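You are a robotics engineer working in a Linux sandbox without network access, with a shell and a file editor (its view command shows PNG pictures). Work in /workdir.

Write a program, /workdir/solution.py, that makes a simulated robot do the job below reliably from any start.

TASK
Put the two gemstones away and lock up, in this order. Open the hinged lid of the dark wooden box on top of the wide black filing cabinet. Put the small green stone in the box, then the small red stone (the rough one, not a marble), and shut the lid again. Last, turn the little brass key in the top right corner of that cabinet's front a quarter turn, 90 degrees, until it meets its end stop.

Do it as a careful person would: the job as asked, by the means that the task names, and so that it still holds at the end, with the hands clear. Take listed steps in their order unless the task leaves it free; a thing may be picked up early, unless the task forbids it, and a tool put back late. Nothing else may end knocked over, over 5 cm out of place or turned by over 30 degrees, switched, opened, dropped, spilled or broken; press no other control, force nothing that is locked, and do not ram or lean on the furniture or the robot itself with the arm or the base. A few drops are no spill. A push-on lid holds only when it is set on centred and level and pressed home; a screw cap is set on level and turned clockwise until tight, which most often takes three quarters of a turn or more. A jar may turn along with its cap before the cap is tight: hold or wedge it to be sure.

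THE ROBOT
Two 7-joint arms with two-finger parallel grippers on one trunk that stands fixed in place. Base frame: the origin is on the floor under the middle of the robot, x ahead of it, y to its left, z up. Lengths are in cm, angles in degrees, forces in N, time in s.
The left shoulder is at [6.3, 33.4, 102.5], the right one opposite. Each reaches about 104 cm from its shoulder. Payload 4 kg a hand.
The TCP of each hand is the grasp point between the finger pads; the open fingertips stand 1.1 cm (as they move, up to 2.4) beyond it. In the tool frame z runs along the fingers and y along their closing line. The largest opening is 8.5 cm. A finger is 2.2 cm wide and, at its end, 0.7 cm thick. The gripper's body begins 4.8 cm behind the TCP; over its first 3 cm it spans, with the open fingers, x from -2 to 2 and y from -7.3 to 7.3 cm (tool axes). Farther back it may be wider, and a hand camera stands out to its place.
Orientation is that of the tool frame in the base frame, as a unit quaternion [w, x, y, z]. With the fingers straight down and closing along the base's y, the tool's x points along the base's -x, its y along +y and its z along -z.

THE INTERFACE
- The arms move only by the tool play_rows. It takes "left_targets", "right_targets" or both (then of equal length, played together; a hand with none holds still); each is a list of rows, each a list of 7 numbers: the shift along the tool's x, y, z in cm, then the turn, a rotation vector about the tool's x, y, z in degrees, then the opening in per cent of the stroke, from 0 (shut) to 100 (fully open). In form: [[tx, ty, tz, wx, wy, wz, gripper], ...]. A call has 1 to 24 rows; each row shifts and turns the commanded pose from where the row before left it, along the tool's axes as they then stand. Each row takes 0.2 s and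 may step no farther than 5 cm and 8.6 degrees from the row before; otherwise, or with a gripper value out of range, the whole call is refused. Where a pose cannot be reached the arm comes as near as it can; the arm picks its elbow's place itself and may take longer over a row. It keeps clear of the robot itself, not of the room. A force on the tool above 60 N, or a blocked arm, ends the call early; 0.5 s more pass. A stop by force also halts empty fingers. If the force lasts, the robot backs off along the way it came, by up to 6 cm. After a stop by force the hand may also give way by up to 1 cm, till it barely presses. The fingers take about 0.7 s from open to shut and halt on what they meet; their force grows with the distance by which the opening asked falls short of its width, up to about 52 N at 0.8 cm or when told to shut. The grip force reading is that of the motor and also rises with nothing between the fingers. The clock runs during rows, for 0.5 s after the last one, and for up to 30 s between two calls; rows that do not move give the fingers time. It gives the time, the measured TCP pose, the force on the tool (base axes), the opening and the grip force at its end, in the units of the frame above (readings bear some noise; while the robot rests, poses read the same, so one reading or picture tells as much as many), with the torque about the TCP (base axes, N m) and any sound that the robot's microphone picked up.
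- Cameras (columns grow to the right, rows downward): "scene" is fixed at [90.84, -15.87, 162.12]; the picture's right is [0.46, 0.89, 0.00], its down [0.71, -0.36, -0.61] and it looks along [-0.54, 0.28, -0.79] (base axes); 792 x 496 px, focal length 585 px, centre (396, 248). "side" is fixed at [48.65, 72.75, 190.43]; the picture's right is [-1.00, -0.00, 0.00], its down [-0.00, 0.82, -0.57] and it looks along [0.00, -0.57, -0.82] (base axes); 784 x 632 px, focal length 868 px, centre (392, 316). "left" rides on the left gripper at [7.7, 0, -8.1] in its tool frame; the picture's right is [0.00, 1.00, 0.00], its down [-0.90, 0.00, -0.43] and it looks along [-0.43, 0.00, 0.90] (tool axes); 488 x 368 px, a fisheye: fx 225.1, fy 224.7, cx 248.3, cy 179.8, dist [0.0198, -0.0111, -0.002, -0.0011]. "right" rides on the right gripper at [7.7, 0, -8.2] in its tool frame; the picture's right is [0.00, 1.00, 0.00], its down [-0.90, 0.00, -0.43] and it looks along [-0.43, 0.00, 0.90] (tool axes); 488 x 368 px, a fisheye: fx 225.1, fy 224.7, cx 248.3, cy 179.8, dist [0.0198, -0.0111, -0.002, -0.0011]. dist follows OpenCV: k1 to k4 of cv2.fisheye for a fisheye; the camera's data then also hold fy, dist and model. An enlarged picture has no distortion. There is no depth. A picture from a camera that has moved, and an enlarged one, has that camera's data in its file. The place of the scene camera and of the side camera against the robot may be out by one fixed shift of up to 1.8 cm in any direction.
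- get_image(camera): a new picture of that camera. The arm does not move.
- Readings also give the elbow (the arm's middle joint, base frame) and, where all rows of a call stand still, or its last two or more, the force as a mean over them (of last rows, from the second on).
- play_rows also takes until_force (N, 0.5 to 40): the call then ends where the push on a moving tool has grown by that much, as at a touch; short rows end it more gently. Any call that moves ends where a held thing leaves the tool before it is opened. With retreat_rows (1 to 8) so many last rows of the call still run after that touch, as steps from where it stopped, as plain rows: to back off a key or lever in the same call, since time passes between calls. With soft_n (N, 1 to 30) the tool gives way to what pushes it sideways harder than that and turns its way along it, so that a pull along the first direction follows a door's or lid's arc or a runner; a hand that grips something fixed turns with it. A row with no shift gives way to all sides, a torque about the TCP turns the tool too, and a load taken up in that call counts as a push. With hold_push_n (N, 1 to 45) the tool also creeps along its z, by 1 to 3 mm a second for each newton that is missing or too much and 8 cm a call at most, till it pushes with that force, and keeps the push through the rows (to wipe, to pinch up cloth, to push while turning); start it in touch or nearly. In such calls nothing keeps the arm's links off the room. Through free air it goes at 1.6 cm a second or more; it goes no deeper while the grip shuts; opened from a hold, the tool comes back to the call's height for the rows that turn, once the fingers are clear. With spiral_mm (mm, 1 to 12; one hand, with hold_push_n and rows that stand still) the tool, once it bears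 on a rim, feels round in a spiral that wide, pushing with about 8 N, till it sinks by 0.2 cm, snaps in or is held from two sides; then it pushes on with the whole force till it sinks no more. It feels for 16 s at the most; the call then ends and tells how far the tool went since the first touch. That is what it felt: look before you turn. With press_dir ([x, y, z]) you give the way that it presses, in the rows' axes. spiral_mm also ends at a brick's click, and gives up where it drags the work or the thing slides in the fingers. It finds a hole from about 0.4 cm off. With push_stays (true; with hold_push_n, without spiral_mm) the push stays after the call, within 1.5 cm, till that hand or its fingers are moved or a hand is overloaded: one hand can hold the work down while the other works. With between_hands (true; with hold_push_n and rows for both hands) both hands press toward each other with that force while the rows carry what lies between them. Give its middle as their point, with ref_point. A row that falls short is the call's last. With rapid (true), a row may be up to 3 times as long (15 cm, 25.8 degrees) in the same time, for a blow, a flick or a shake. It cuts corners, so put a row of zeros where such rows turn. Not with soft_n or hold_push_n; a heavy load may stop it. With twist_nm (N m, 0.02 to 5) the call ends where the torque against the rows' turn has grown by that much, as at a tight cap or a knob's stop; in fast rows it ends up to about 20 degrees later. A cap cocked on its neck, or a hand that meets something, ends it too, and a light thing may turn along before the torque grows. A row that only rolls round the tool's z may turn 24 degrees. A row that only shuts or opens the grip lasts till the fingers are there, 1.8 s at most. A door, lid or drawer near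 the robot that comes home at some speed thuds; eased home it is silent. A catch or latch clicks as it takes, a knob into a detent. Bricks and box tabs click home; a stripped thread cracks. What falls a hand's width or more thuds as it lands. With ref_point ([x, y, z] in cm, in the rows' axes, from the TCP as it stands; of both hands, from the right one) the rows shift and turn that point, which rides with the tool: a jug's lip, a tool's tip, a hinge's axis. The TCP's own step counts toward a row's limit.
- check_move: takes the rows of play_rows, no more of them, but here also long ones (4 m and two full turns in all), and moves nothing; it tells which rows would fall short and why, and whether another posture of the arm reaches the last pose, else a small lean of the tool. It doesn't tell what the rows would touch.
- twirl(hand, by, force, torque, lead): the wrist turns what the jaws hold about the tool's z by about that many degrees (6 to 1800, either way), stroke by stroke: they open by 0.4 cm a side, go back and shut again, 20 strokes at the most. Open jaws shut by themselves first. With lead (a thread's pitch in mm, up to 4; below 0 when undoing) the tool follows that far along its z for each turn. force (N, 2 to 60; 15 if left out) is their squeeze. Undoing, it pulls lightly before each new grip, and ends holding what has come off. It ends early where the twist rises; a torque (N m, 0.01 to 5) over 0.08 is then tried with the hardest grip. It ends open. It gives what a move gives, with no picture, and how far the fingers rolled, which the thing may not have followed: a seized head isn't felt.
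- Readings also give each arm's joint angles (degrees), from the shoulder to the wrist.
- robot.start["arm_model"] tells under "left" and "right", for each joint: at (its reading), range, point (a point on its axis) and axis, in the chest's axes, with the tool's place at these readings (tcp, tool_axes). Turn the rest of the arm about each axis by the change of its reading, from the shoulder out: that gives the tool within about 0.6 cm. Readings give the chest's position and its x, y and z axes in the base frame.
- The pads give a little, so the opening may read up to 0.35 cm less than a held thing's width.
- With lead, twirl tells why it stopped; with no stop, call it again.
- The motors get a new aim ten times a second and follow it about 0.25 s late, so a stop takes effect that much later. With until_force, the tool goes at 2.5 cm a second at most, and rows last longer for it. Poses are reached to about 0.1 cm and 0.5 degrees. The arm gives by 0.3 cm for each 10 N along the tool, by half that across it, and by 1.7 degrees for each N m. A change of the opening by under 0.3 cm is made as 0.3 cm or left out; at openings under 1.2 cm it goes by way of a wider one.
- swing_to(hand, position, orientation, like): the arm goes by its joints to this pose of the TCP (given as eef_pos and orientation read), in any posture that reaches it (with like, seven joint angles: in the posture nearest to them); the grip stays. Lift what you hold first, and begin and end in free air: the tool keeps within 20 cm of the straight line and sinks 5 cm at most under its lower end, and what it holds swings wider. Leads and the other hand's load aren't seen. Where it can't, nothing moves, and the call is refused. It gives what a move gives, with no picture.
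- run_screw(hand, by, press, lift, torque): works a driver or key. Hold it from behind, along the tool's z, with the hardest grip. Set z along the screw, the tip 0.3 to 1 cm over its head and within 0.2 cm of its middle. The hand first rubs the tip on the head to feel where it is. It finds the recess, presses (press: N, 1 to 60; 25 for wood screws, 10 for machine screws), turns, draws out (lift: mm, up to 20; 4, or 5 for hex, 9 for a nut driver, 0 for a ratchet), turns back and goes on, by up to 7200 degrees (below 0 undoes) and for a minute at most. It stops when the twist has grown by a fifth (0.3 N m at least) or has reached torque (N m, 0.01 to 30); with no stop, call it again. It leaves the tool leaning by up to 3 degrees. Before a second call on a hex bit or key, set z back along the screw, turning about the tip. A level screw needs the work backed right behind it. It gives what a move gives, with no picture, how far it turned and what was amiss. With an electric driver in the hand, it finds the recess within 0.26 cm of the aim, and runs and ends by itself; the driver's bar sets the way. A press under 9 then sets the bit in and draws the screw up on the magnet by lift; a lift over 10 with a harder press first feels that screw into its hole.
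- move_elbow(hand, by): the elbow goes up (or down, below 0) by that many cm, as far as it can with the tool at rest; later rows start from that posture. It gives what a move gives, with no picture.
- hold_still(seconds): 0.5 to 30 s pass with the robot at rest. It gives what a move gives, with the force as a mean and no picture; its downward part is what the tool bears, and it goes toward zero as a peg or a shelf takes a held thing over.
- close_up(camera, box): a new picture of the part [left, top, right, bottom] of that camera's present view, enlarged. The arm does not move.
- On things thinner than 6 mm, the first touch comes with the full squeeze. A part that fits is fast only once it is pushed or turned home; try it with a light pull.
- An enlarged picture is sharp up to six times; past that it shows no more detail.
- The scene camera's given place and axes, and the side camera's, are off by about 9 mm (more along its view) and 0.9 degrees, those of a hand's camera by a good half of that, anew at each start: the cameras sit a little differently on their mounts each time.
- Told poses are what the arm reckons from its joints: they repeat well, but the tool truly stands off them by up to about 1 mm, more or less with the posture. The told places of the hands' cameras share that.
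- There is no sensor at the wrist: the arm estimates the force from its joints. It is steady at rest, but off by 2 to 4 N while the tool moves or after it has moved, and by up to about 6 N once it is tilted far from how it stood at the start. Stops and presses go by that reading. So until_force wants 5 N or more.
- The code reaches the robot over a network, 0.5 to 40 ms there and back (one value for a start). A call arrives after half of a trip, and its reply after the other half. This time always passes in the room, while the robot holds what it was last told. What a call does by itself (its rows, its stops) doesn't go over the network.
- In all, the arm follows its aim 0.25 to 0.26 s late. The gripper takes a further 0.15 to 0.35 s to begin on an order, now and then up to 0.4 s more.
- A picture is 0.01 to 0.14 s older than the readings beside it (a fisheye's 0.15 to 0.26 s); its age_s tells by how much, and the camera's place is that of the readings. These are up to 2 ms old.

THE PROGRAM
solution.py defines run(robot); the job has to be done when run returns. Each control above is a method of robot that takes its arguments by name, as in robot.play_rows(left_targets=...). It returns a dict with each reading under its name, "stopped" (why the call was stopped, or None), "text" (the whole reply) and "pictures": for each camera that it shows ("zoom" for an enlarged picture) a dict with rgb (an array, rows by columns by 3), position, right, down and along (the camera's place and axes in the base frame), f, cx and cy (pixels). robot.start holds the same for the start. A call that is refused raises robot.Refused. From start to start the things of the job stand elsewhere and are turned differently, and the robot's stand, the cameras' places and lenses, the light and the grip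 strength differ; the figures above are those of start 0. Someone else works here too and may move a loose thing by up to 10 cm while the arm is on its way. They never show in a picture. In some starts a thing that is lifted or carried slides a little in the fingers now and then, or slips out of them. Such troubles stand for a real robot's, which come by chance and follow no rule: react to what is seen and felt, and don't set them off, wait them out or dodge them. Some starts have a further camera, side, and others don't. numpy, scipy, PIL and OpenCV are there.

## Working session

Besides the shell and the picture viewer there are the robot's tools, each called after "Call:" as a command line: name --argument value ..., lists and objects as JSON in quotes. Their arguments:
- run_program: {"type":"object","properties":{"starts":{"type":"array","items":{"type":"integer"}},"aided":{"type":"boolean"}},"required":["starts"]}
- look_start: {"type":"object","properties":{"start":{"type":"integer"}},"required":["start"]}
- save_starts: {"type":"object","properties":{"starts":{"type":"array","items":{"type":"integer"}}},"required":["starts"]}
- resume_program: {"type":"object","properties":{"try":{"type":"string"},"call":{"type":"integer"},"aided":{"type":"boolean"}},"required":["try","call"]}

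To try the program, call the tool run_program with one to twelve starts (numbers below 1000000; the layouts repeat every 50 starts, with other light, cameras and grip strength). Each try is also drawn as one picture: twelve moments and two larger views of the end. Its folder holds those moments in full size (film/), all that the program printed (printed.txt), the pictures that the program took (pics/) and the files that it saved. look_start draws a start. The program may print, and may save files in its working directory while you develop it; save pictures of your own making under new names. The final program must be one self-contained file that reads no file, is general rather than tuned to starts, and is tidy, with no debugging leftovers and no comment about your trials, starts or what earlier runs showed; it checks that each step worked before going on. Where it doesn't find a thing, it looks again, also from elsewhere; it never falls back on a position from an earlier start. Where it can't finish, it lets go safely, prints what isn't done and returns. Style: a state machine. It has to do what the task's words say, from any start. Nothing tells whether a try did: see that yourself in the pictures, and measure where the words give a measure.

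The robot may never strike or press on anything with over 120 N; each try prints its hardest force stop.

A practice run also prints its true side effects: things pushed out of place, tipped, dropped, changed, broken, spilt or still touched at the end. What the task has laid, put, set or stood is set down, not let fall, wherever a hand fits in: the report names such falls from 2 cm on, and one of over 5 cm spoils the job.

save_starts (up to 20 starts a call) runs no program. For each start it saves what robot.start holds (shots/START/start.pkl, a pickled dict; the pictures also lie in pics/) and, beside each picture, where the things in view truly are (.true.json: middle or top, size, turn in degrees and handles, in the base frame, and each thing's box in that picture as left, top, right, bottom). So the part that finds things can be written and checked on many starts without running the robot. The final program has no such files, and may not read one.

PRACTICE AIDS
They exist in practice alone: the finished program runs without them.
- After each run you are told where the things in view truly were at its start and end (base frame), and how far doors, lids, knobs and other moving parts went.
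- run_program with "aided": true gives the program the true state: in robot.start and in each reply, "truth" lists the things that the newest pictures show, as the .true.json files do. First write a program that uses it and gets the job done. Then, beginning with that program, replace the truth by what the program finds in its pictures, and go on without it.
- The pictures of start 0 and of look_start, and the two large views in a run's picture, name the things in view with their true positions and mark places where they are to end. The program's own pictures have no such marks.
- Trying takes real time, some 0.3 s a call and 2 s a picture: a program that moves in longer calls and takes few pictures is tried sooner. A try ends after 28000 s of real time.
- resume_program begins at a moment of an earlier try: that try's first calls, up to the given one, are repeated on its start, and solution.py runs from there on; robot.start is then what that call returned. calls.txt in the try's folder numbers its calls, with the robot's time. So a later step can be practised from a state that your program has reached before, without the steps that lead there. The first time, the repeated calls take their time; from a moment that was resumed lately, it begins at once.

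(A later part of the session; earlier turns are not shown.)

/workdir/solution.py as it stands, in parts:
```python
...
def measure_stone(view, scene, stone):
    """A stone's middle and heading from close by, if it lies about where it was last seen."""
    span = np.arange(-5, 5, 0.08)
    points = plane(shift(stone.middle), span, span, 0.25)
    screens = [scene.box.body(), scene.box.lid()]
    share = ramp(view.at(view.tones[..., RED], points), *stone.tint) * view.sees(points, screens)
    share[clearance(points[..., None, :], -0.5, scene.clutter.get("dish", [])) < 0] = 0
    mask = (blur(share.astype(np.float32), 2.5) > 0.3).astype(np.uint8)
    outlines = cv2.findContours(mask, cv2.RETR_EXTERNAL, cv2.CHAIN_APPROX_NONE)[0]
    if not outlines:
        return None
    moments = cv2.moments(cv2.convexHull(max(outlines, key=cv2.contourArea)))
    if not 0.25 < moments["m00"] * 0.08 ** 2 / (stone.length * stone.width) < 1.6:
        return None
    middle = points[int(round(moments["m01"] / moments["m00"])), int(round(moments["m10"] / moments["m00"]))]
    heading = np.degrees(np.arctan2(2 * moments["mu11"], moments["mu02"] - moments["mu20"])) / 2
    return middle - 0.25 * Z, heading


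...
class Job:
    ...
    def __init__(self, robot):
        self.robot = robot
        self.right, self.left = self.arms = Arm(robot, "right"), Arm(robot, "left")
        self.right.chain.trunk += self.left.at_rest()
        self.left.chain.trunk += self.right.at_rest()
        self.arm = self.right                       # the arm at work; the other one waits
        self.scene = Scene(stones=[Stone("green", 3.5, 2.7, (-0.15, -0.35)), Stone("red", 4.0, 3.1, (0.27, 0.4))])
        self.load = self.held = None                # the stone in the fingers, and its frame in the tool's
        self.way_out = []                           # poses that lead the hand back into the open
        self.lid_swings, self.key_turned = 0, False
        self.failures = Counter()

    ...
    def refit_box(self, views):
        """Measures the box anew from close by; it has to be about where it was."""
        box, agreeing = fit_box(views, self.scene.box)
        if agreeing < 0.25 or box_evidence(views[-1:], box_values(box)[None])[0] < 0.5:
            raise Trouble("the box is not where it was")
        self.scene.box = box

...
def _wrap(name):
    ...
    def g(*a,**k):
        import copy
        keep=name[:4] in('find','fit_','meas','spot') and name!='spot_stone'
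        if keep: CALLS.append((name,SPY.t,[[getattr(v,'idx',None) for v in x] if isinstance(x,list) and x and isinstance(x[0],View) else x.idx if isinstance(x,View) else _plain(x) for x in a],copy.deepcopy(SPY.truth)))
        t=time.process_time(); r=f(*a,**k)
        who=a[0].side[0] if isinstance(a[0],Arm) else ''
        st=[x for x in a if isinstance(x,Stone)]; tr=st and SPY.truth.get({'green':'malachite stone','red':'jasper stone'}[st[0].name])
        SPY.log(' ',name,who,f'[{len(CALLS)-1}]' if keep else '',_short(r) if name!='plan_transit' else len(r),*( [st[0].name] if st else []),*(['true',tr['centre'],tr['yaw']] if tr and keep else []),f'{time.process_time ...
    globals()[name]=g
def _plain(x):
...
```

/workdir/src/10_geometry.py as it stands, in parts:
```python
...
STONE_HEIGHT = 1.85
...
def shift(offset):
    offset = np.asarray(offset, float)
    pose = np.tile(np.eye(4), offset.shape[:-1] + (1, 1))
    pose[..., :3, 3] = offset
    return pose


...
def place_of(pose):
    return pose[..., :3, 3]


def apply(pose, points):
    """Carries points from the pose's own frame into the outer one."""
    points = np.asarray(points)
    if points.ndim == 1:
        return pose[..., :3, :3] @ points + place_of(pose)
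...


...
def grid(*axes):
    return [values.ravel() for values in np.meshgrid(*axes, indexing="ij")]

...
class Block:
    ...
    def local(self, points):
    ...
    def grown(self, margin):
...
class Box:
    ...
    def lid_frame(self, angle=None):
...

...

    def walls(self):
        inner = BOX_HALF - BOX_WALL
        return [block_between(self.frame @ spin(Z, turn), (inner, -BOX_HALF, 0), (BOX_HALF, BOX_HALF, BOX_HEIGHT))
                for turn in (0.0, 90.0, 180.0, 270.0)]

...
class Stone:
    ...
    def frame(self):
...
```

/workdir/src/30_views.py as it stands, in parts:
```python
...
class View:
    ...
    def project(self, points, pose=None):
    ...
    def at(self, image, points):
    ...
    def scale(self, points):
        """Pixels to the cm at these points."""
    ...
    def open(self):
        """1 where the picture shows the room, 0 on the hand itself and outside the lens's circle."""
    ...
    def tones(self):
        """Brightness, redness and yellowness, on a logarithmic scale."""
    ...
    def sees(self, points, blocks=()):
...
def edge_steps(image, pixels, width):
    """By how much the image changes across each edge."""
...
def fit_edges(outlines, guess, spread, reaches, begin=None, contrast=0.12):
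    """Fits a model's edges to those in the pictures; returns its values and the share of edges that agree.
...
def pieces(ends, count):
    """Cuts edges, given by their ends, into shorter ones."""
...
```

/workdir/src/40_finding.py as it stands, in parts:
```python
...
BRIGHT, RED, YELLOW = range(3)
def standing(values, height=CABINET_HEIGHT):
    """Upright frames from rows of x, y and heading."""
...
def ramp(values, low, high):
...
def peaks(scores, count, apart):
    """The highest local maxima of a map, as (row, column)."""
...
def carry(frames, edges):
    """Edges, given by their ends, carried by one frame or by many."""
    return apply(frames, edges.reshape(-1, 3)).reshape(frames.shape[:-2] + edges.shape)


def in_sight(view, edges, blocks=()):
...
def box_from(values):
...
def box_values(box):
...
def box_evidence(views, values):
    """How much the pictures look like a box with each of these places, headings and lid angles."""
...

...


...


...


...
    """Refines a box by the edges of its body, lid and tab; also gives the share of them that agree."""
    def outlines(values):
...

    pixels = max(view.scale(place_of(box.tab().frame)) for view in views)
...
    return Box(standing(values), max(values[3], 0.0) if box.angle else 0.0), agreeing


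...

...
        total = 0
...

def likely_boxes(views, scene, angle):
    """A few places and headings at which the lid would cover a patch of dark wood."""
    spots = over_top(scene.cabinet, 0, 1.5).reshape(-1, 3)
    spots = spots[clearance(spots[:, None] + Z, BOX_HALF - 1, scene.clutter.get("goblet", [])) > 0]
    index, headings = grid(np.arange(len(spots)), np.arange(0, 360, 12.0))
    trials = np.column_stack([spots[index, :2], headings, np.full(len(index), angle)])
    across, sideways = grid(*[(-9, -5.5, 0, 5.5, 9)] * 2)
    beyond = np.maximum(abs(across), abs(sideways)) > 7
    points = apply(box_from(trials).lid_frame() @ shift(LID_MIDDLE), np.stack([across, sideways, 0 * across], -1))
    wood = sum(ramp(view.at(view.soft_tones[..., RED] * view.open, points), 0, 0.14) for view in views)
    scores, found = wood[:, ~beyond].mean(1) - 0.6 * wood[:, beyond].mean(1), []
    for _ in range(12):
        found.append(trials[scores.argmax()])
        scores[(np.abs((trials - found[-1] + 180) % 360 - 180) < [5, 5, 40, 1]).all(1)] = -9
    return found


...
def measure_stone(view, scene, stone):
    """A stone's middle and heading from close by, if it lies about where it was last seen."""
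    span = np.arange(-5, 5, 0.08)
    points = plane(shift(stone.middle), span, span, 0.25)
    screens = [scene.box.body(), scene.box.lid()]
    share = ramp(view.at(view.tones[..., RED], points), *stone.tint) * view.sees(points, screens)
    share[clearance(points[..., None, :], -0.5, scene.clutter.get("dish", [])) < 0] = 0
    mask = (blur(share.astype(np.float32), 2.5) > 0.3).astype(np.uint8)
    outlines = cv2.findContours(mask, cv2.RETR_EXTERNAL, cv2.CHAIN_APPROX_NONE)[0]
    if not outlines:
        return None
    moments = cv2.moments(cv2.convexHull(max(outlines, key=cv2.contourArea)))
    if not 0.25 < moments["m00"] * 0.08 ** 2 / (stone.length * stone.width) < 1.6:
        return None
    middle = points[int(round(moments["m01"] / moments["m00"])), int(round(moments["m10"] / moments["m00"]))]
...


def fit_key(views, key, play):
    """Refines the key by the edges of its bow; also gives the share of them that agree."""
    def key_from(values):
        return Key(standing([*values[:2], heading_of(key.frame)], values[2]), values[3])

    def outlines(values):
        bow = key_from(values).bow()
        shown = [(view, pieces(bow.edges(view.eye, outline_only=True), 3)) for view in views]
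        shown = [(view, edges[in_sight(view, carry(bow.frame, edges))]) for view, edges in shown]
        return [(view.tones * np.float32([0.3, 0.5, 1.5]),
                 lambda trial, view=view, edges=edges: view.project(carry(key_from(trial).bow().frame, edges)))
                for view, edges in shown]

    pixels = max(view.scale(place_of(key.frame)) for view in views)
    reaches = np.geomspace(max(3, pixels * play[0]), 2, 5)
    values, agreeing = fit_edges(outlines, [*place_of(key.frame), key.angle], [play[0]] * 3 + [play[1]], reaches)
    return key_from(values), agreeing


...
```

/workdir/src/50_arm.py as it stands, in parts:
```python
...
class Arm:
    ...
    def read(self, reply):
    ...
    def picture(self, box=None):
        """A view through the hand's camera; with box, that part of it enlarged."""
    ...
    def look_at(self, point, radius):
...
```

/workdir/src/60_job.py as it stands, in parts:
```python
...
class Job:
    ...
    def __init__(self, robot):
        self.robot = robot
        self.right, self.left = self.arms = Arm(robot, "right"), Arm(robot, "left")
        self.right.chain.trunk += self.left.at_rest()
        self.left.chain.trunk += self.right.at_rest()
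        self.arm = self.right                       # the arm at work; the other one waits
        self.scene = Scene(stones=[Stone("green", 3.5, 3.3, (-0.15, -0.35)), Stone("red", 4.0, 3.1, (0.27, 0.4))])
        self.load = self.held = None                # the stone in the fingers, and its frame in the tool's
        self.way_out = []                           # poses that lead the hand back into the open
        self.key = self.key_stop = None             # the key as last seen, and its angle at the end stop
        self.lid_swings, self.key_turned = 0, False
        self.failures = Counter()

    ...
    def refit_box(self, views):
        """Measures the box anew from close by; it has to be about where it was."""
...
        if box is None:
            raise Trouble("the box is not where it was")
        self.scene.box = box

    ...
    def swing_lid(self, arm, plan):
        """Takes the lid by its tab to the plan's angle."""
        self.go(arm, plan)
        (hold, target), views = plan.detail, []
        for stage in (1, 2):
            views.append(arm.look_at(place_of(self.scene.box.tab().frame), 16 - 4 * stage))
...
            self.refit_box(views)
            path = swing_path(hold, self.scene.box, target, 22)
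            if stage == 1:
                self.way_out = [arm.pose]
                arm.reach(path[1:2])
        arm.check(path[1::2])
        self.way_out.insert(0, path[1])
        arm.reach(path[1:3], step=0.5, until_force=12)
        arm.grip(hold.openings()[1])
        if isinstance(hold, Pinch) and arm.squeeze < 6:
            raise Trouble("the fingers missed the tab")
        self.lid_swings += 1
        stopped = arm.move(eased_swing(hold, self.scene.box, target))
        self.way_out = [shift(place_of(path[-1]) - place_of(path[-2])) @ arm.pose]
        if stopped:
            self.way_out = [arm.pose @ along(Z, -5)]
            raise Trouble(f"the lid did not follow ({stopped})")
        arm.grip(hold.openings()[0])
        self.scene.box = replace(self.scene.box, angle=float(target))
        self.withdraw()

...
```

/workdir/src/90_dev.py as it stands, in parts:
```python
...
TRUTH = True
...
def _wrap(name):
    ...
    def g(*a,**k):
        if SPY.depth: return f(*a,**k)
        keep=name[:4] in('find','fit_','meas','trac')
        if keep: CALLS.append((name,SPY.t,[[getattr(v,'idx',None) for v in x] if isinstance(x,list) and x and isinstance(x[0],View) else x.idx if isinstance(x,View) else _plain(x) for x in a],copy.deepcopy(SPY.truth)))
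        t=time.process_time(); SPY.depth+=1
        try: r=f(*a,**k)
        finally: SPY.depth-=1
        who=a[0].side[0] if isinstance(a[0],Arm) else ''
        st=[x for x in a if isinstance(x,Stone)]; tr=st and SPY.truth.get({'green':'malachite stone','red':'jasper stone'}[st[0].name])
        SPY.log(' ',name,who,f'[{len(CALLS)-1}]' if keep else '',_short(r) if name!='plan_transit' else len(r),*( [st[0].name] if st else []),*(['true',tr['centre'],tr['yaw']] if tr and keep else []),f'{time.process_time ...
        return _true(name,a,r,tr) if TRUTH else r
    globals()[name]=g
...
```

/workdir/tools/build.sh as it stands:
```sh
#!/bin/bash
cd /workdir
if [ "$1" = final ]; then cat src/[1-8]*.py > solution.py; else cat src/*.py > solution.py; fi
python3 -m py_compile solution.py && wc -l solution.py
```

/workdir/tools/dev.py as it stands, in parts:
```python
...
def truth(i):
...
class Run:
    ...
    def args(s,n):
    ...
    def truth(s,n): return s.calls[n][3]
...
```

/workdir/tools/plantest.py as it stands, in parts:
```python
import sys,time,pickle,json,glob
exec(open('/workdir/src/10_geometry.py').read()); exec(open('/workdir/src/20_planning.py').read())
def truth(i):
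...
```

View /workdir/view/a.jpg

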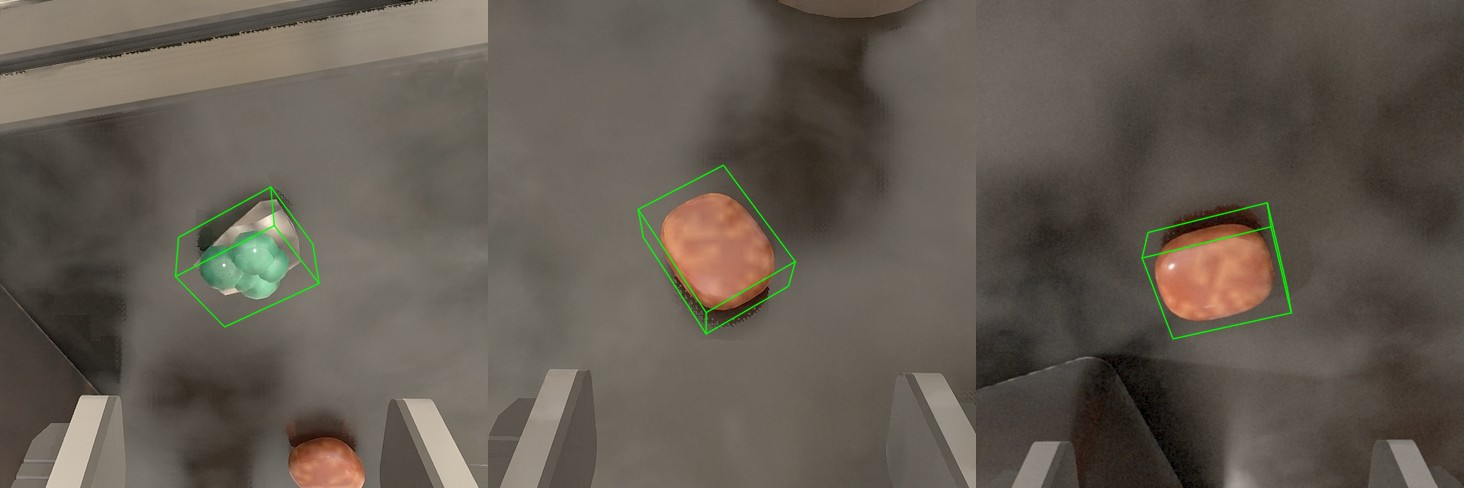

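```bash
cd /workdir; python3 - <<'EOF'
p='/workdir/src/40_finding.py'; s=open(p).read()
old=s[s.index("def fit_box"):s.index("def likely_boxes")]
new='''def shown_edges(view, box):
    """The edges of the body, the lid and the tab that a view shows, each in its block's frame."""
    solid = [block.grown(-0.04 - 0.6 * max(block.rounding)) for block in box.blocks()]
    parts = [pieces(block.edges(view.eye, outline_only=count == 1), count) for block, count in zip(box.blocks(), (4, 7, 1))]
    return [edges[in_sight(view, carry(block.frame, edges), solid)] for block, edges in zip(box.blocks(), parts)]


def edge_pixels(view, parts, values):
    edges = [carry(block.frame, edges) for block, edges in zip(box_from(values).blocks(), parts)]
    return view.project(np.concatenate(edges, -3))


def tab_contrast(view, box, values):
    """By how much a tab placed by the values is yellower than what lies round it; 0 if box hides its tab."""
    inner = np.outer([-1, 0, 1], Y)
    if not view.sees(apply(box.tab().frame, inner), [box.body(), box.lid()]).all():
        return 0 * values[..., 0]
    outer = pieces(box.tab().grown(0.35).edges(view.eye, outline_only=True), 2).mean(1)
    frames, yellow = box_from(values).tab().frame, view.tones[..., YELLOW]
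    return view.at(yellow, apply(frames, inner)).mean(-1) - view.at(yellow, apply(frames, outer)).mean(-1)


def fit_box(views, box, play=0.5, swing=3.0):
    """Refines a box by the edges of its body, lid and tab; also gives the share of them that agree."""
    def outlines(values):
        shown = [shown_edges(view, box_from(values)) for view in views]
        return [(view.tones, functools.partial(edge_pixels, view, [body, lid, np.tile(tab, (3, 1, 1))]))
                for view, (body, lid, tab) in zip(views, shown)]

    pixels = max(view.scale(place_of(box.tab().frame)) for view in views)
    reaches = np.geomspace(max(3, pixels * play), 1.5, 3)
    values, agreeing = fit_edges(outlines, box_values(box), [0.5, 0.5, 2.0, swing if box.angle else 1e-3], reaches)
    return Box(standing(values), max(values[3], 0.0) if box.angle else 0.0), agreeing


def track_box(views, box, play=1.5):
    """The box, if it stands about as given: first its tab is placed, then the box is swung about the tab."""
    shown = [shown_edges(view, box) for view in views]

    def rate(values, parts):
        total = 0
        for view, edges in zip(views, shown):
            total = total + np.tanh(tab_contrast(view, box, values) / 0.15)
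            edges = [some if wanted else some[:0] for some, wanted in zip(edges, parts)]
            if sum(map(len, edges)):
                width = max(1.5, 0.15 * view.scale(place_of(box.tab().frame)))
                total = total + 2 * np.tanh(edge_steps(view.tones, edge_pixels(view, edges, values), width) / 0.15).mean(-1)
        return total

    steps = np.linspace(-play, play, 25)
    moved = box_values(box) + np.stack(grid(steps, steps, [0], [0]), -1)
    scores = rate(moved, (False, True, True)) - 0.15 * len(views) * np.linalg.norm(moved - box_values(box), axis=1) / play
    fits = []
    for row, column in peaks(scores.reshape(25, 25) + 9, 3, 3):
        values = moved[25 * row + column]
        swung = values + np.stack(grid([0], [0], np.arange(-6, 6.1, 1), np.arange(-9, 9.1, 1) if box.angle else [0]), -1)
        swung[:, :2] += (place_of(box_from(values).tab().frame) - place_of(box_from(swung).tab().frame))[:, :2]
        found, agreeing = fit_box(views, box_from(swung[rate(swung, (True, True, True)).argmax()]), 0.2)
        brass = max(tab_contrast(view, found, box_values(found)) for view in views)
        fits.append((agreeing + 0.2 * ramp(brass, 0, 0.15), found))
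    score, found = max(fits, key=lambda fit: fit[0])
    track_box.score = score
    return found if score > 0.4 else None


'''
s=s.replace(old,new)
old=s[s.index("    heading = np.degrees(np.arctan2(2 * moments"):s.index("def fit_key")]
new='''    slant = (middle - view.eye)[:2] / (middle - view.eye)[2]
    spread = np.array([[moments["mu02"], moments["mu11"]], [moments["mu11"], moments["mu20"]]]) * 0.08 ** 2 / moments["m00"]
    spread -= np.outer(slant, slant) * (STONE_HEIGHT / 4) ** 2
    return middle - 0.25 * Z, np.degrees(np.arctan2(2 * spread[0, 1], spread[0, 0] - spread[1, 1])) / 2


'''
s=s.replace(old,new); open(p,'w').write(s)
p='/workdir/src/10_geometry.py'; s=open(p).read()
s=s.replace("    def walls(self):","    def blocks(self):\n        return self.body(), self.lid(), self.tab()\n\n    def walls(self):")
s=s.replace("apply(frames, edges.reshape(-1, 3))","apply(frames, edges.reshape(-1, 3))")
open(p,'w').write(s)
p='/workdir/src/60_job.py'; s=open(p).read()
s=s.replace('''        box, agreeing = fit_box(views, self.scene.box)
        if agreeing < 0.25 or box_evidence(views[-1:], box_values(box)[None])[0] < 0.5:
''','''        box = track_box(views, self.scene.box)
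        if box is None:
''')
s=s.replace('Stone("green", 3.5, 2.7,','Stone("green", 3.5, 3.3,')
s=s.replace("""            views.append(arm.look_at(place_of(self.scene.box.tab().frame), 16 - 4 * stage))
""","""            views.append(arm.look_at(place_of(self.scene.box.tab().frame), 16 - 4 * stage))
            views += [arm.picture()] * (stage == 1)
""")
open(p,'w').write(s)
p='/workdir/src/90_dev.py'; s=open(p).read()
import re
s=re.sub(r"    if name=='find_stone' and tr.*\n    if name=='find_stowed'.*\n    if name=='measure_stone'.*\n","",s)
s=s.replace("f'{time.process_time()-t:.1f}s')\n        return","f'{time.process_time()-t:.1f}s',f'score {getattr(track_box,\"score\",0):.2f}' if name=='track_box' else '')\n        return")
open(p,'w').write(s)
EOF
cat > tools/evalbox.py <<'EOF'
exec(open('/workdir/tools/dev.py').read())
def exact(R,n):
    T=R.truth(n); b=T['keepsake box']; l=T['keepsake box lid']
    a=np.array(l['axis']); h1=np.degrees(np.arctan2(a[0],-a[1])); h=b['yaw']-90.; h+=0.5*((h1-h+180)%360-180)
    B=Box(standing([*b['centre'][:2],h]),float(l['now']) if l['now']>.5 else 0.)
    e=np.mean([np.zeros(3),np.array(l['pivot'])-place_of(B.lid_frame()),np.array(l['handles'][0])-place_of(B.tab().frame)],0)
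    return Box(shift(e*[1,1,0])@B.frame,B.angle)
def err(b,t):
    d=box_values(b)-box_values(t); d[2]=(d[2]+180)%360-180
    return np.r_[d[:2]@t.frame[:2,:2],d[2:]], t.tab().local(place_of(b.tab().frame))
if __name__=='__main__':
  for d in sys.argv[1:]:
    R=Run(d)
    for n,c in enumerate(R.calls):
        if c[0] not in('fit_box','track_box') or R.calls[n-1][0]=='find_box' and c[0]=='fit_box': continue
        vs,b=R.args(n)[:2]; t=exact(R,n); t0=time.time()
        f=track_box(vs,b)
        print(n,len(vs),f'a{t.angle:.0f} d{np.linalg.norm(vs[-1].eye-place_of(t.tab().frame)):.0f}','prior',err(b,t)[1].round(1),'fit',*(err(f,t) if f else [None]),f'{track_box.score:.2f} {time.time()-t0:.1f}s')
EOF
python3 tools/evalbox.py 009_start0; python3 - <<'EOF'
exec(open('/workdir/tools/dev.py').read())
R=Run('009_start0')
for n in (13,18,31): print(measure_stone(*R.args(n)))
EOF
```

```text
8 1 a0 d20 prior [-0.1 -0.2  0. ] fit [-0.23 -0.15  0.65  0.  ] [-0.23 -0.06  0.  ] 0.79 0.2s
9 2 a0 d15 prior [-1.  -0.1  0. ] fit [-0.16 -0.1   0.42  0.  ] [-0.16 -0.04  0.  ] 0.67 0.3s
10 2 a92 d23 prior [-0.1 -0.  -0.1] fit [ 0.14 -0.02 -0.85 -0.45] [-0.    0.1  -0.25] 0.79 0.5s
14 1 a92 d8 prior [-0.1 -0.2  1. ] fit [ 0.02 -0.03 -0.2   0.99] [-0.01  0.    0.23] 0.56 0.2s
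15 2 a92 d22 prior [-0.   0.2  0. ] fit [ 0.32 -0.09 -1.22  0.29] [-0.01  0.09 -0.24] 0.75 0.5s
28 2 a92 d22 prior [ 0.  -0.3 -0. ] fit [-0.15 -0.12 -0.31 -1.61] [ 0.01 -0.08 -0.26] 0.71 0.4s
32 1 a92 d14 prior [-0.  -0.   0.9] fit [-0.12 -0.23 -0.69  0.77] [-0.   -0.13  0.31] 0.62 0.2s
33 2 a92 d18 prior [-0.  -0.2  1. ] fit [-0.14 -0.16 -0.03  0.42] [ 0.   -0.15  0.25] 0.62 0.4s
36 1 a92 d22 prior [-0.  -0.2  1. ] fit [ 0.11 -0.01 -0.46  0.32] [-0.01  0.05 -0.03] 0.74 0.2s
41 2 a92 d22 prior [-0.  -0.  -0.2] fit [ 0.12 -0.05 -0.92 -0.45] [-0.    0.07 -0.24] 0.73 0.5s
44 1 a92 d21 prior [-0.   0.2 -0.2] fit [-0.12 -0.07 -0.24 -0.99] [ 0.01 -0.04 -0.13] 0.70 0.2s
45 2 a92 d16 prior [ 0.   0.3 -0.4] fit [-0.13 -0.11 -0.15  0.05] [ 0.   -0.09  0.14] 0.69 0.3s
50 2 a92 d34 prior [ -1.1  45.8 -13. ] fit None 0.25 0.6s
55 2 a92 d37 prior [ -2.2  34.4 -30.6] fit None 0.37 0.6s
60 2 a92 d32 prior [-1.7 34.8 -6.5] fit [  -0.05   33.92 -106.05  -31.18] [-1.92 34.12 -7.88] 0.49 0.5s
(array([61.14, 18.06, 72.92]), np.float64(60.457965837387036))
(array([74.07, 19.85, 72.92]), np.float64(15.499250977614167))
(array([74.32, 14.78, 72.92]), np.float64(47.7596135314341))
```

```bash
cd /workdir; tools/build.sh
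```

```text
1887 solution.py
```

Call:
run_program --starts '[1,2,3,4,5,6,7,8]' --aided true

```text
start 1: the program ran to its end; ended at 594 s after 349 calls; force stops 0; side effects: none; picture: runs/010_start1/film.png
truly, at the start (base frame, cm): keepsake box lid middle [80.4, -10.3, 82.8], turned to -0.0 degrees (shut 0.0, open 100.0); malachite stone middle [63.7, 5.2, 72.9], turned 6.0 degrees; keepsake box middle [80.4, -10.3, 77.0], turned -161.0 degrees; jasper stone middle [69.0, 17.4, 72.9], turned -118.0 degrees; filing cabinet key middle [48.9, -13.5, 70.1], turned to -0.0 degrees (shut 0.0, open 90.0); marble middle [55.9, 24.0, 73.2], turned 0.0 degrees; marble middle [55.9, 26.0, 73.2], turned 0.0 degrees; marble middle [57.7, 25.0, 73.2], turned 0.0 degrees; small dish middle [56.5, 25.0, 72.9], turned 0.0 degrees
truly, at the end (base frame, cm): keepsake box lid middle [80.4, -10.3, 82.8], turned to -0.0 degrees (shut 0.0, open 100.0); malachite stone middle [83.8, -11.2, 73.8], turned -11.0 degrees; keepsake box middle [80.4, -10.3, 77.0], turned -161.0 degrees; jasper stone middle [81.5, -7.4, 73.7], turned -99.0 degrees; filing cabinet key middle [48.9, -13.5, 70.1], turned to 90.0 degrees (shut 0.0, open 90.0)
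truly, parts that move: keepsake box lid turns from 0 (shut) to 100 (open) degrees: -0 at the start, -0 to 95.4 on the way, -0 at the end; filing cabinet key turns from 0 (shut) to 90 (open) degrees: -0 at the start, -0 to 90 on the way, 90 at the end; wide filing cabinet upper drawer slides from 0 (shut) to 496 (open) mm: 0 at the start, 0 to 0 on the way, 0 at the end; narrow filing cabinet top drawer slides from 0 (shut) to 368 (open) mm: 0 at the start, 0 to 0 on the way, 0 at the end
check_key: the key stands 10 degrees short of its stop
check_key: the key stands 10 degrees short of its stop
check_key: the key stands 11 degrees short of its stop
check_key: the key stands 10 degrees short of its stop
check_key: the key stands 10 degrees short of its stop
Not done: the key is not turned

start 2: the program ran to its end; ended at 1843 s after 902 calls; force stops 0; side effects: none; picture: runs/010_start2/film.png
truly, at the start (base frame, cm): keepsake box lid middle [57.1, -5.4, 82.8], turned to -0.0 degrees (shut 0.0, open 100.0); malachite stone middle [57.2, 4.6, 72.9], turned 2.0 degrees; keepsake box middle [57.1, -5.4, 77.0], turned -178.0 degrees; jasper stone middle [69.3, -1.7, 72.9], turned 0.0 degrees; filing cabinet key middle [48.9, -13.5, 70.1], turned to -0.0 degrees (shut 0.0, open 90.0)
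truly, at the end (base frame, cm): keepsake box lid middle [57.3, -14.0, 89.0], turned to 97.2 degrees (shut 0.0, open 100.0); malachite stone middle [54.2, -3.6, 73.8], turned 54.0 degrees; keepsake box middle [57.1, -5.4, 77.0], turned -178.0 degrees; jasper stone middle [69.3, -1.7, 72.9], turned 0.0 degrees; filing cabinet key middle [48.9, -13.5, 70.1], turned to -0.0 degrees (shut 0.0, open 90.0)
truly, parts that move: keepsake box lid turns from 0 (shut) to 100 (open) degrees: -0 at the start, -0 to 97.2 on the way, 97.2 at the end; filing cabinet key turns from 0 (shut) to 90 (open) degrees: -0 at the start, -0 to -0 on the way, -0 at the end; wide filing cabinet upper drawer slides from 0 (shut) to 496 (open) mm: 0 at the start, 0 to 0 on the way, 0 at the end
Not done: the red stone is not in the box; the lid is not shut; the key is not turned

start 3: the program ran to its end; ended at 296 s after 163 calls; force stops 0; side effects: none; picture: runs/010_start3/film.png
truly, at the start (base frame, cm): keepsake box lid middle [90.3, -10.8, 82.8], turned to -0.0 degrees (shut 0.0, open 100.0); malachite stone middle [60.5, 0.5, 72.9], turned 66.0 degrees; keepsake box middle [90.3, -10.8, 77.0], turned -124.0 degrees; jasper stone middle [69.5, -3.7, 72.9], turned -73.0 degrees; filing cabinet key middle [53.9, -13.5, 70.1], turned to -0.0 degrees (shut 0.0, open 90.0)
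truly, at the end (base frame, cm): keepsake box lid middle [90.0, -10.7, 82.8], turned to -0.0 degrees (shut 0.0, open 100.0); malachite stone middle [95.7, -8.8, 73.8], turned 93.0 degrees; keepsake box middle [90.0, -10.7, 77.0], turned -123.0 degrees; jasper stone middle [93.4, -11.5, 73.6], turned -108.0 degrees; filing cabinet key middle [53.9, -13.5, 70.1], turned to 90.0 degrees (shut 0.0, open 90.0)
truly, parts that move: keepsake box lid turns from 0 (shut) to 100 (open) degrees: -0 at the start, -0 to 80 on the way, -0 at the end; filing cabinet key turns from 0 (shut) to 90 (open) degrees: -0 at the start, -0 to 90 on the way, 90 at the end; wide filing cabinet upper drawer slides from 0 (shut) to 496 (open) mm: 0 at the start, 0 to 0 on the way, 0 at the end
Done.

start 4: the program ran to its end; ended at 253 s after 154 calls; force stops 0; side effects: none; picture: runs/010_start4/film.png
truly, at the start (base frame, cm): keepsake box lid middle [63.8, -11.7, 82.8], turned to -0.0 degrees (shut 0.0, open 100.0); malachite stone middle [71.2, 1.9, 72.9], turned -2.0 degrees; keepsake box middle [63.8, -11.7, 77.0], turned -81.0 degrees; jasper stone middle [76.7, 18.3, 72.9], turned 107.0 degrees; filing cabinet key middle [53.9, -13.5, 70.1], turned to -0.0 degrees (shut 0.0, open 90.0)
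truly, at the end (base frame, cm): keepsake box lid middle [64.6, -11.8, 82.8], turned to -0.0 degrees (shut 0.0, open 100.0); malachite stone middle [66.8, -13.8, 73.8], turned -19.0 degrees; keepsake box middle [64.6, -11.8, 77.0], turned -81.0 degrees; jasper stone middle [64.1, -11.5, 73.6], turned -125.0 degrees; filing cabinet key middle [53.9, -13.5, 70.1], turned to 90.0 degrees (shut 0.0, open 90.0)
truly, parts that move: keepsake box lid turns from 0 (shut) to 100 (open) degrees: -0 at the start, -0 to 96 on the way, -0 at the end; filing cabinet key turns from 0 (shut) to 90 (open) degrees: -0 at the start, -0 to 90 on the way, 90 at the end; wide filing cabinet upper drawer slides from 0 (shut) to 496 (open) mm: 0 at the start, 0 to 0 on the way, 0 at the end; narrow filing cabinet top drawer slides from 0 (shut) to 368 (open) mm: 0 at the start, 0 to 0 on the way, 0 at the end
Done.

start 5: the program ran to its end; ended at 668 s after 359 calls; force stops 0; side effects: none; picture: runs/010_start5/film.png
truly, at the start (base frame, cm): keepsake box lid middle [90.7, -10.4, 82.8], turned to -0.0 degrees (shut 0.0, open 100.0); malachite stone middle [65.7, 10.7, 72.9], turned 22.0 degrees; keepsake box middle [90.7, -10.4, 77.0], turned 172.0 degrees; jasper stone middle [58.4, 2.6, 72.9], turned 46.0 degrees; filing cabinet key middle [48.9, -13.5, 70.1], turned to -0.0 degrees (shut 0.0, open 90.0)
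truly, at the end (base frame, cm): keepsake box lid middle [90.4, -11.1, 82.8], turned to -0.0 degrees (shut 0.0, open 100.0); malachite stone middle [94.8, -11.0, 73.6], turned 171.0 degrees; keepsake box middle [90.4, -11.2, 77.0], turned 179.0 degrees; jasper stone middle [92.7, -12.7, 73.8], turned 116.0 degrees; filing cabinet key middle [48.9, -13.5, 70.1], turned to 90.0 degrees (shut 0.0, open 90.0)
truly, parts that move: keepsake box lid turns from 0 (shut) to 100 (open) degrees: -0 at the start, -0 to 88.2 on the way, -0 at the end; filing cabinet key turns from 0 (shut) to 90 (open) degrees: -0 at the start, -0 to 90 on the way, 90 at the end; wide filing cabinet upper drawer slides from 0 (shut) to 496 (open) mm: 0 at the start, 0 to 0 on the way, 0 at the end; fan speed dial turns from 0 (shut) to 120 (open) degrees: -0 at the start, -0 to -0 on the way, -0 at the end; fan light switch turns from 0 (shut) to 50 (open) degrees: 50 at the start, 50 to 50 on the way, 50 at the end
open_lid: the lid did not follow (stopped in row 22 (right hand): the held thing left the tool; the commanded pose is now the measured one)
shut_lid: the lid did not follow (stopped in row 24 (right hand): the held thing left the tool; the commanded pose is now the measured one)
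check_key: the key stands 10 degrees short of its stop
check_key: the key stands 10 degrees short of its stop
check_key: the key stands 10 degrees short of its stop
check_key: the key stands 8 degrees short of its stop
check_key: the key stands 10 degrees short of its stop
Not done: the key is not turned

start 6: the program ran to its end; ended at 281 s after 186 calls; force stops 0; side effects: malachite on the floor; picture: runs/010_start6/film.png
truly, at the start (base frame, cm): keepsake box lid middle [66.4, 1.0, 82.8], turned to -0.0 degrees (shut 0.0, open 100.0); malachite stone middle [52.4, 3.1, 72.9], turned 118.0 degrees; keepsake box middle [66.4, 1.0, 77.0], turned 83.0 degrees; jasper stone middle [63.9, 16.4, 72.9], turned 151.0 degrees; filing cabinet key middle [48.9, -8.5, 70.1], turned to -0.0 degrees (shut 0.0, open 90.0)
truly, at the end (base frame, cm): keepsake box lid middle [57.6, 2.1, 89.0], turned to 98.5 degrees (shut 0.0, open 100.0); malachite stone middle [17.0, -15.8, 0.9], turned 73.0 degrees; keepsake box middle [66.3, 1.0, 77.0], turned 83.0 degrees; jasper stone middle [63.9, 16.4, 72.9], turned 151.0 degrees; filing cabinet key middle [48.9, -8.5, 70.1], turned to -0.0 degrees (shut 0.0, open 90.0); marble middle [55.9, 31.0, 73.2], turned 0.0 degrees; marble middle [55.9, 29.0, 73.2], turned 0.0 degrees
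truly, parts that move: keepsake box lid turns from 0 (shut) to 100 (open) degrees: -0 at the start, -0 to 98.5 on the way, 98.5 at the end; filing cabinet key turns from 0 (shut) to 90 (open) degrees: -0 at the start, -0 to -0 on the way, -0 at the end; wide filing cabinet upper drawer slides from 0 (shut) to 496 (open) mm: 0 at the start, 0 to 0 on the way, 0 at the end
fetch_stone: the stone is not in the fingers
fetch_stone: the green stone is not in sight
fetch_stone: the green stone is not in sight
fetch_stone: the green stone is not in sight
fetch_stone: the green stone is not in sight
Not done: the green stone is not in the box; the red stone is not in the box; the lid is not shut; the key is not turned

start 7: the program ran to its end; ended at 494 s after 299 calls; force stops 0; side effects: none; picture: runs/010_start7/film.png
truly, at the start (base frame, cm): keepsake box lid middle [81.2, -16.1, 82.8], turned to -0.0 degrees (shut 0.0, open 100.0); malachite stone middle [58.7, -9.9, 72.9], turned -30.0 degrees; keepsake box middle [81.2, -16.1, 77.0], turned -26.0 degrees; jasper stone middle [56.3, -3.8, 72.9], turned 113.0 degrees; filing cabinet key middle [48.9, -18.5, 70.1], turned to -0.0 degrees (shut 0.0, open 90.0); marble middle [55.9, 19.0, 73.2], turned 0.0 degrees; marble middle [55.9, 21.0, 73.2], turned 0.0 degrees; marble middle [57.7, 20.0, 73.2], turned 0.0 degrees; small dish middle [56.5, 20.0, 72.9], turned 0.0 degrees
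truly, at the end (base frame, cm): keepsake box lid middle [81.0, -16.1, 82.8], turned to -0.0 degrees (shut 0.0, open 100.0); malachite stone middle [84.4, -16.3, 73.8], turned -126.0 degrees; keepsake box middle [81.1, -16.1, 77.0], turned -26.0 degrees; jasper stone middle [81.4, -15.3, 73.6], turned 177.0 degrees; filing cabinet key middle [48.9, -18.5, 70.1], turned to 90.0 degrees (shut 0.0, open 90.0)
truly, parts that move: keepsake box lid turns from 0 (shut) to 100 (open) degrees: -0 at the start, -0 to 97.5 on the way, -0 at the end; filing cabinet key turns from 0 (shut) to 90 (open) degrees: -0 at the start, -0 to 90 on the way, 90 at the end; wide filing cabinet upper drawer slides from 0 (shut) to 496 (open) mm: 0 at the start, 0 to 0 on the way, 0 at the end
check_key: the key stands 10 degrees short of its stop
check_key: the key stands 10 degrees short of its stop
check_key: the key stands 7 degrees short of its stop
check_key: the key stands 9 degrees short of its stop
check_key: the key stands 10 degrees short of its stop
Not done: the key is not turned

start 8: the program ran to its end; ended at 531 s after 315 calls; force stops 0; side effects: none; picture: runs/010_start8/film.png
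truly, at the start (base frame, cm): keepsake box lid middle [76.2, -10.1, 82.8], turned to -0.0 degrees (shut 0.0, open 100.0); malachite stone middle [79.3, 4.9, 72.9], turned -114.0 degrees; keepsake box middle [76.2, -10.1, 77.0], turned 88.0 degrees; jasper stone middle [81.4, 11.7, 72.9], turned -46.0 degrees; filing cabinet key middle [58.9, -13.5, 70.1], turned to -0.0 degrees (shut 0.0, open 90.0); marble middle [65.9, 24.0, 73.2], turned 0.0 degrees; marble middle [65.9, 26.0, 73.2], turned 0.0 degrees; small dish middle [66.5, 25.0, 72.9], turned 0.0 degrees; marble middle [67.7, 25.0, 73.2], turned 0.0 degrees
truly, at the end (base frame, cm): keepsake box lid middle [76.2, -10.3, 82.8], turned to -0.0 degrees (shut 0.0, open 100.0); malachite stone middle [77.5, -7.3, 73.7], turned -156.0 degrees; keepsake box middle [76.2, -10.3, 77.0], turned 87.0 degrees; jasper stone middle [77.1, -11.6, 73.6], turned -112.0 degrees; filing cabinet key middle [58.9, -13.5, 70.1], turned to 90.0 degrees (shut 0.0, open 90.0)
truly, parts that move: keepsake box lid turns from 0 (shut) to 100 (open) degrees: -0 at the start, -0 to 99.2 on the way, -0 at the end; filing cabinet key turns from 0 (shut) to 90 (open) degrees: -0 at the start, -0 to 90 on the way, 90 at the end; wide filing cabinet upper drawer slides from 0 (shut) to 496 (open) mm: 0 at the start, 0 to 0 on the way, 0 at the end
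check_key: the key stands 11 degrees short of its stop
check_key: the key stands 11 degrees short of its stop
check_key: the key stands 11 degrees short of its stop
check_key: the key stands 11 degrees short of its stop
check_key: the key stands 10 degrees short of its stop
Not done: the key is not turned
```

```bash
cd /workdir
for i in 1 3 4 5 7 8; do echo == $i; grep -e _key runs/010_start$i/log.txt | head -5 | cut -c1-130; done; sed -n '/TURN_KEY/,/CHECK_KEY/p' runs/010_start8/log.txt | grep rows | head -16 | cut -c1-150
```

```text
== 1
 205.8 #138   find_key  [28] Key[ 48.65 -13.45  70.04] 7.3 err[ 0.15  0.05 -0.06] now -0.0 0.6s 
 205.8 #138   plan_key r  Plan c2.6 gap2.5 ((90), (0.0)) q[ 36.  41.  26. 106. -39.  40.  15.] 0.1s 
 216.8 #144   fit_key  [29] (Key[ 48.59 -13.57  70.11] 7.8 err[ 0.09 -0.07  0.01] now -0.0, 0.55) 0.2s 
 250.4 #162   find_key  [30] Key[ 48.62 -13.43  70.12] 87.7 err[0.12 0.07 0.02] now 90.0 0.6s 
 288.5 #183   find_key  [34] Key[ 48.62 -13.44  70.14] 87.7 err[0.12 0.06 0.04] now 90.0 0.6s 
== 3
 244.5 #139   find_key  [30] Key[ 53.71 -13.46  70.11] 0.6 err[0.21 0.04 0.01] now -0.0 0.6s 
 244.5 #139   plan_key r  Plan c2.6 gap2.5 ((90), (0.0)) q[ 42.  48.  33.  93. -33.  49.   5.] 0.1s 
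 256.0 #144   fit_key  [31] (Key[ 53.71 -13.46  70.12] 0.6 err[0.21 0.04 0.02] now -0.0, 0.53) 0.2s 
 285.7 #160   find_key  [32] Key[ 53.69 -13.42  70.2 ] 87.4 err[0.19 0.08 0.1 ] now 90.0 0.5s 
== 4
 200.9 #130   find_key  [27] Key[ 53.57 -13.54  70.07] -3.0 err[ 0.07 -0.04 -0.03] now -0.0 0.7s 
 200.9 #130   plan_key r  Plan c3.1 gap2.5 ((50), (0.0)) q[ 39.  46.  -7. 134. -50. -44.   9.] 0.1s 
 207.6 #134   fit_key  [28] (Key[ 53.58 -13.52  70.06] -3.5 err[ 0.08 -0.02 -0.04] now -0.0, 0.55) 0.1s 
 242.7 #149   find_key  [29] Key[ 53.59 -13.36  70.17] 86.7 err[0.09 0.14 0.07] now 90.0 0.5s 
== 5
 261.6 #146   find_key  [35] Key[ 48.56 -13.58  70.06] 7.0 err[ 0.06 -0.08 -0.04] now -0.0 0.6s 
 261.6 #146   plan_key r  Plan c2.9 gap2.5 ((90), (0.0)) q[ 37.  41.  27. 106. -39.  40.  15.] 0.1s 
 272.6 #152   fit_key  [36] (Key[ 48.56 -13.6   70.08] 7.5 err[ 0.06 -0.1  -0.02] now -0.0, 0.55) 0.1s 
 304.9 #170   find_key  [37] Key[ 48.61 -13.53  70.09] 87.5 err[ 0.11 -0.03 -0.01] now 90.0 0.6s 
 347.2 #192   find_key  [41] Key[ 48.53 -13.55  70.21] 82.8 err[ 0.03 -0.05  0.11] now 90.0 0.7s 
== 7
 193.1 #127   find_key  [28] Key[ 48.72 -18.58  70.17] 7.7 err[ 0.22 -0.08  0.07] now -0.0 0.6s 
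 193.1 #127   plan_key r  Plan c3.0 gap2.5 ((90), (0.0)) q[ 23.  39.  16. 109. -30.  36.  14.] 0.1s 
 204.0 #133   fit_key  [29] (Key[ 48.72 -18.6   70.19] 7.9 err[ 0.22 -0.1   0.09] now -0.0, 0.51) 0.2s 
 234.8 #148   find_key  [30] Key[ 48.71 -18.5   70.17] 88.1 err[0.21 0.   0.07] now 90.0 0.6s 
 262.5 #166   find_key  [34] Key[ 48.71 -18.47  70.12] 88.1 err[0.21 0.03 0.02] now 90.0 0.6s 
== 8
 204.3 #130   find_key  [27] Key[ 58.66 -13.52  70.03] 7.9 err[ 0.16 -0.02 -0.07] now -0.0 0.6s 
 204.3 #130   plan_key r  Plan c3.2 gap2.5 ((50), (0.0)) q[ 21.  48. -12. 133. -28. -44.  -0.] 0.1s 
 212.8 #135   fit_key  [28] (Key[ 58.64 -13.53  70.03] 7.8 err[ 0.14 -0.03 -0.07] now -0.0, 0.40) 0.2s 
 243.0 #150   find_key  [29] Key[ 58.68 -13.46  70.01] 86.8 err[ 0.18  0.04 -0.09] now 90.0 0.6s 
 275.2 #169   find_key  [33] Key[ 58.66 -13.49  70.07] 86.7 err[ 0.16  0.01 -0.03] now 90.0 0.6s 
 211.8 #133   .rows r 1 g29 F [-0.5, 0.6, -2.9] T [0.02, -0.31, 0.0] gap 2.52 0.1 
 214.2 #136   .rows r 2 g29 F [-0.3, 0.5, 0.2] T [0.04, 0.18, 0.19] gap 2.52 0.1 
 215.9 #137   .rows r 6 g29 F [0.9, 0.8, 1.6] T [-0.23, 0.28, 0.06] gap 2.52 0.1 
 217.4 #138   .rows r 1 g0 F [1.4, 1.1, 2.0] T [-0.29, 0.52, 0.11] gap 0.24 41.7 
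 222.4 #139   .rows r 22 g0 F [-0.3, 2.6, -0.4] T [0.06, -0.25, 0.95] gap 0.24 42.2 
 225.6 #140   .rows r 24 g0 F [-1.7, 1.2, 1.2] T [-0.53, 0.03, 0.38] gap 0.29 42.7 stopped in row 8 (right hand): the torque grew by the amount asked;
 226.7 #141   .rows r 1 g29 F [0.0, 0.6, -0.9] T [0.5, -0.08, 0.25] gap 2.47 0.0 
 227.8 #142   .rows r 3 g29 F [0.4, 2.1, -0.4] T [0.44, 0.15, 0.06] gap 2.47 0.1 
 287.7 #173   .rows r 1 g29 F [-1.1, 1.6, -1.0] T [0.21, 0.03, -0.1] gap 2.52 0.1 
 290.5 #176   .rows r 5 g29 F [-0.7, -0.4, 0.1] T [0.21, 0.05, 0.14] gap 2.52 0.1 
 292.8 #177   .rows r 7 g29 F [-1.5, 2.0, 1.1] T [0.09, 0.13, -0.09] gap 2.52 0.1 
 293.9 #178   .rows r 1 g0 F [-1.2, 1.8, 0.8] T [0.34, 0.1, -0.02] gap 0.24 42.2 
 298.8 #179   .rows r 22 g0 F [2.0, 0.2, 0.0] T [0.08, -0.19, -0.12] gap 0.24 42.1 
 300.0 #180   .rows r 24 g0 F [0.1, 0.7, 0.1] T [0.01, 0.03, -0.04] gap 0.24 41.6 stopped in row 3 (right hand): the torque grew by the amount asked; 
 301.3 #181   .rows r 1 g29 F [-1.2, 1.6, 0.2] T [0.33, 0.06, -0.08] gap 2.47 0.1 
 302.4 #182   .rows r 3 g29 F [-2.4, 1.4, -1.2] T [0.59, 0.1, -0.47] gap 2.47 0.1 
```

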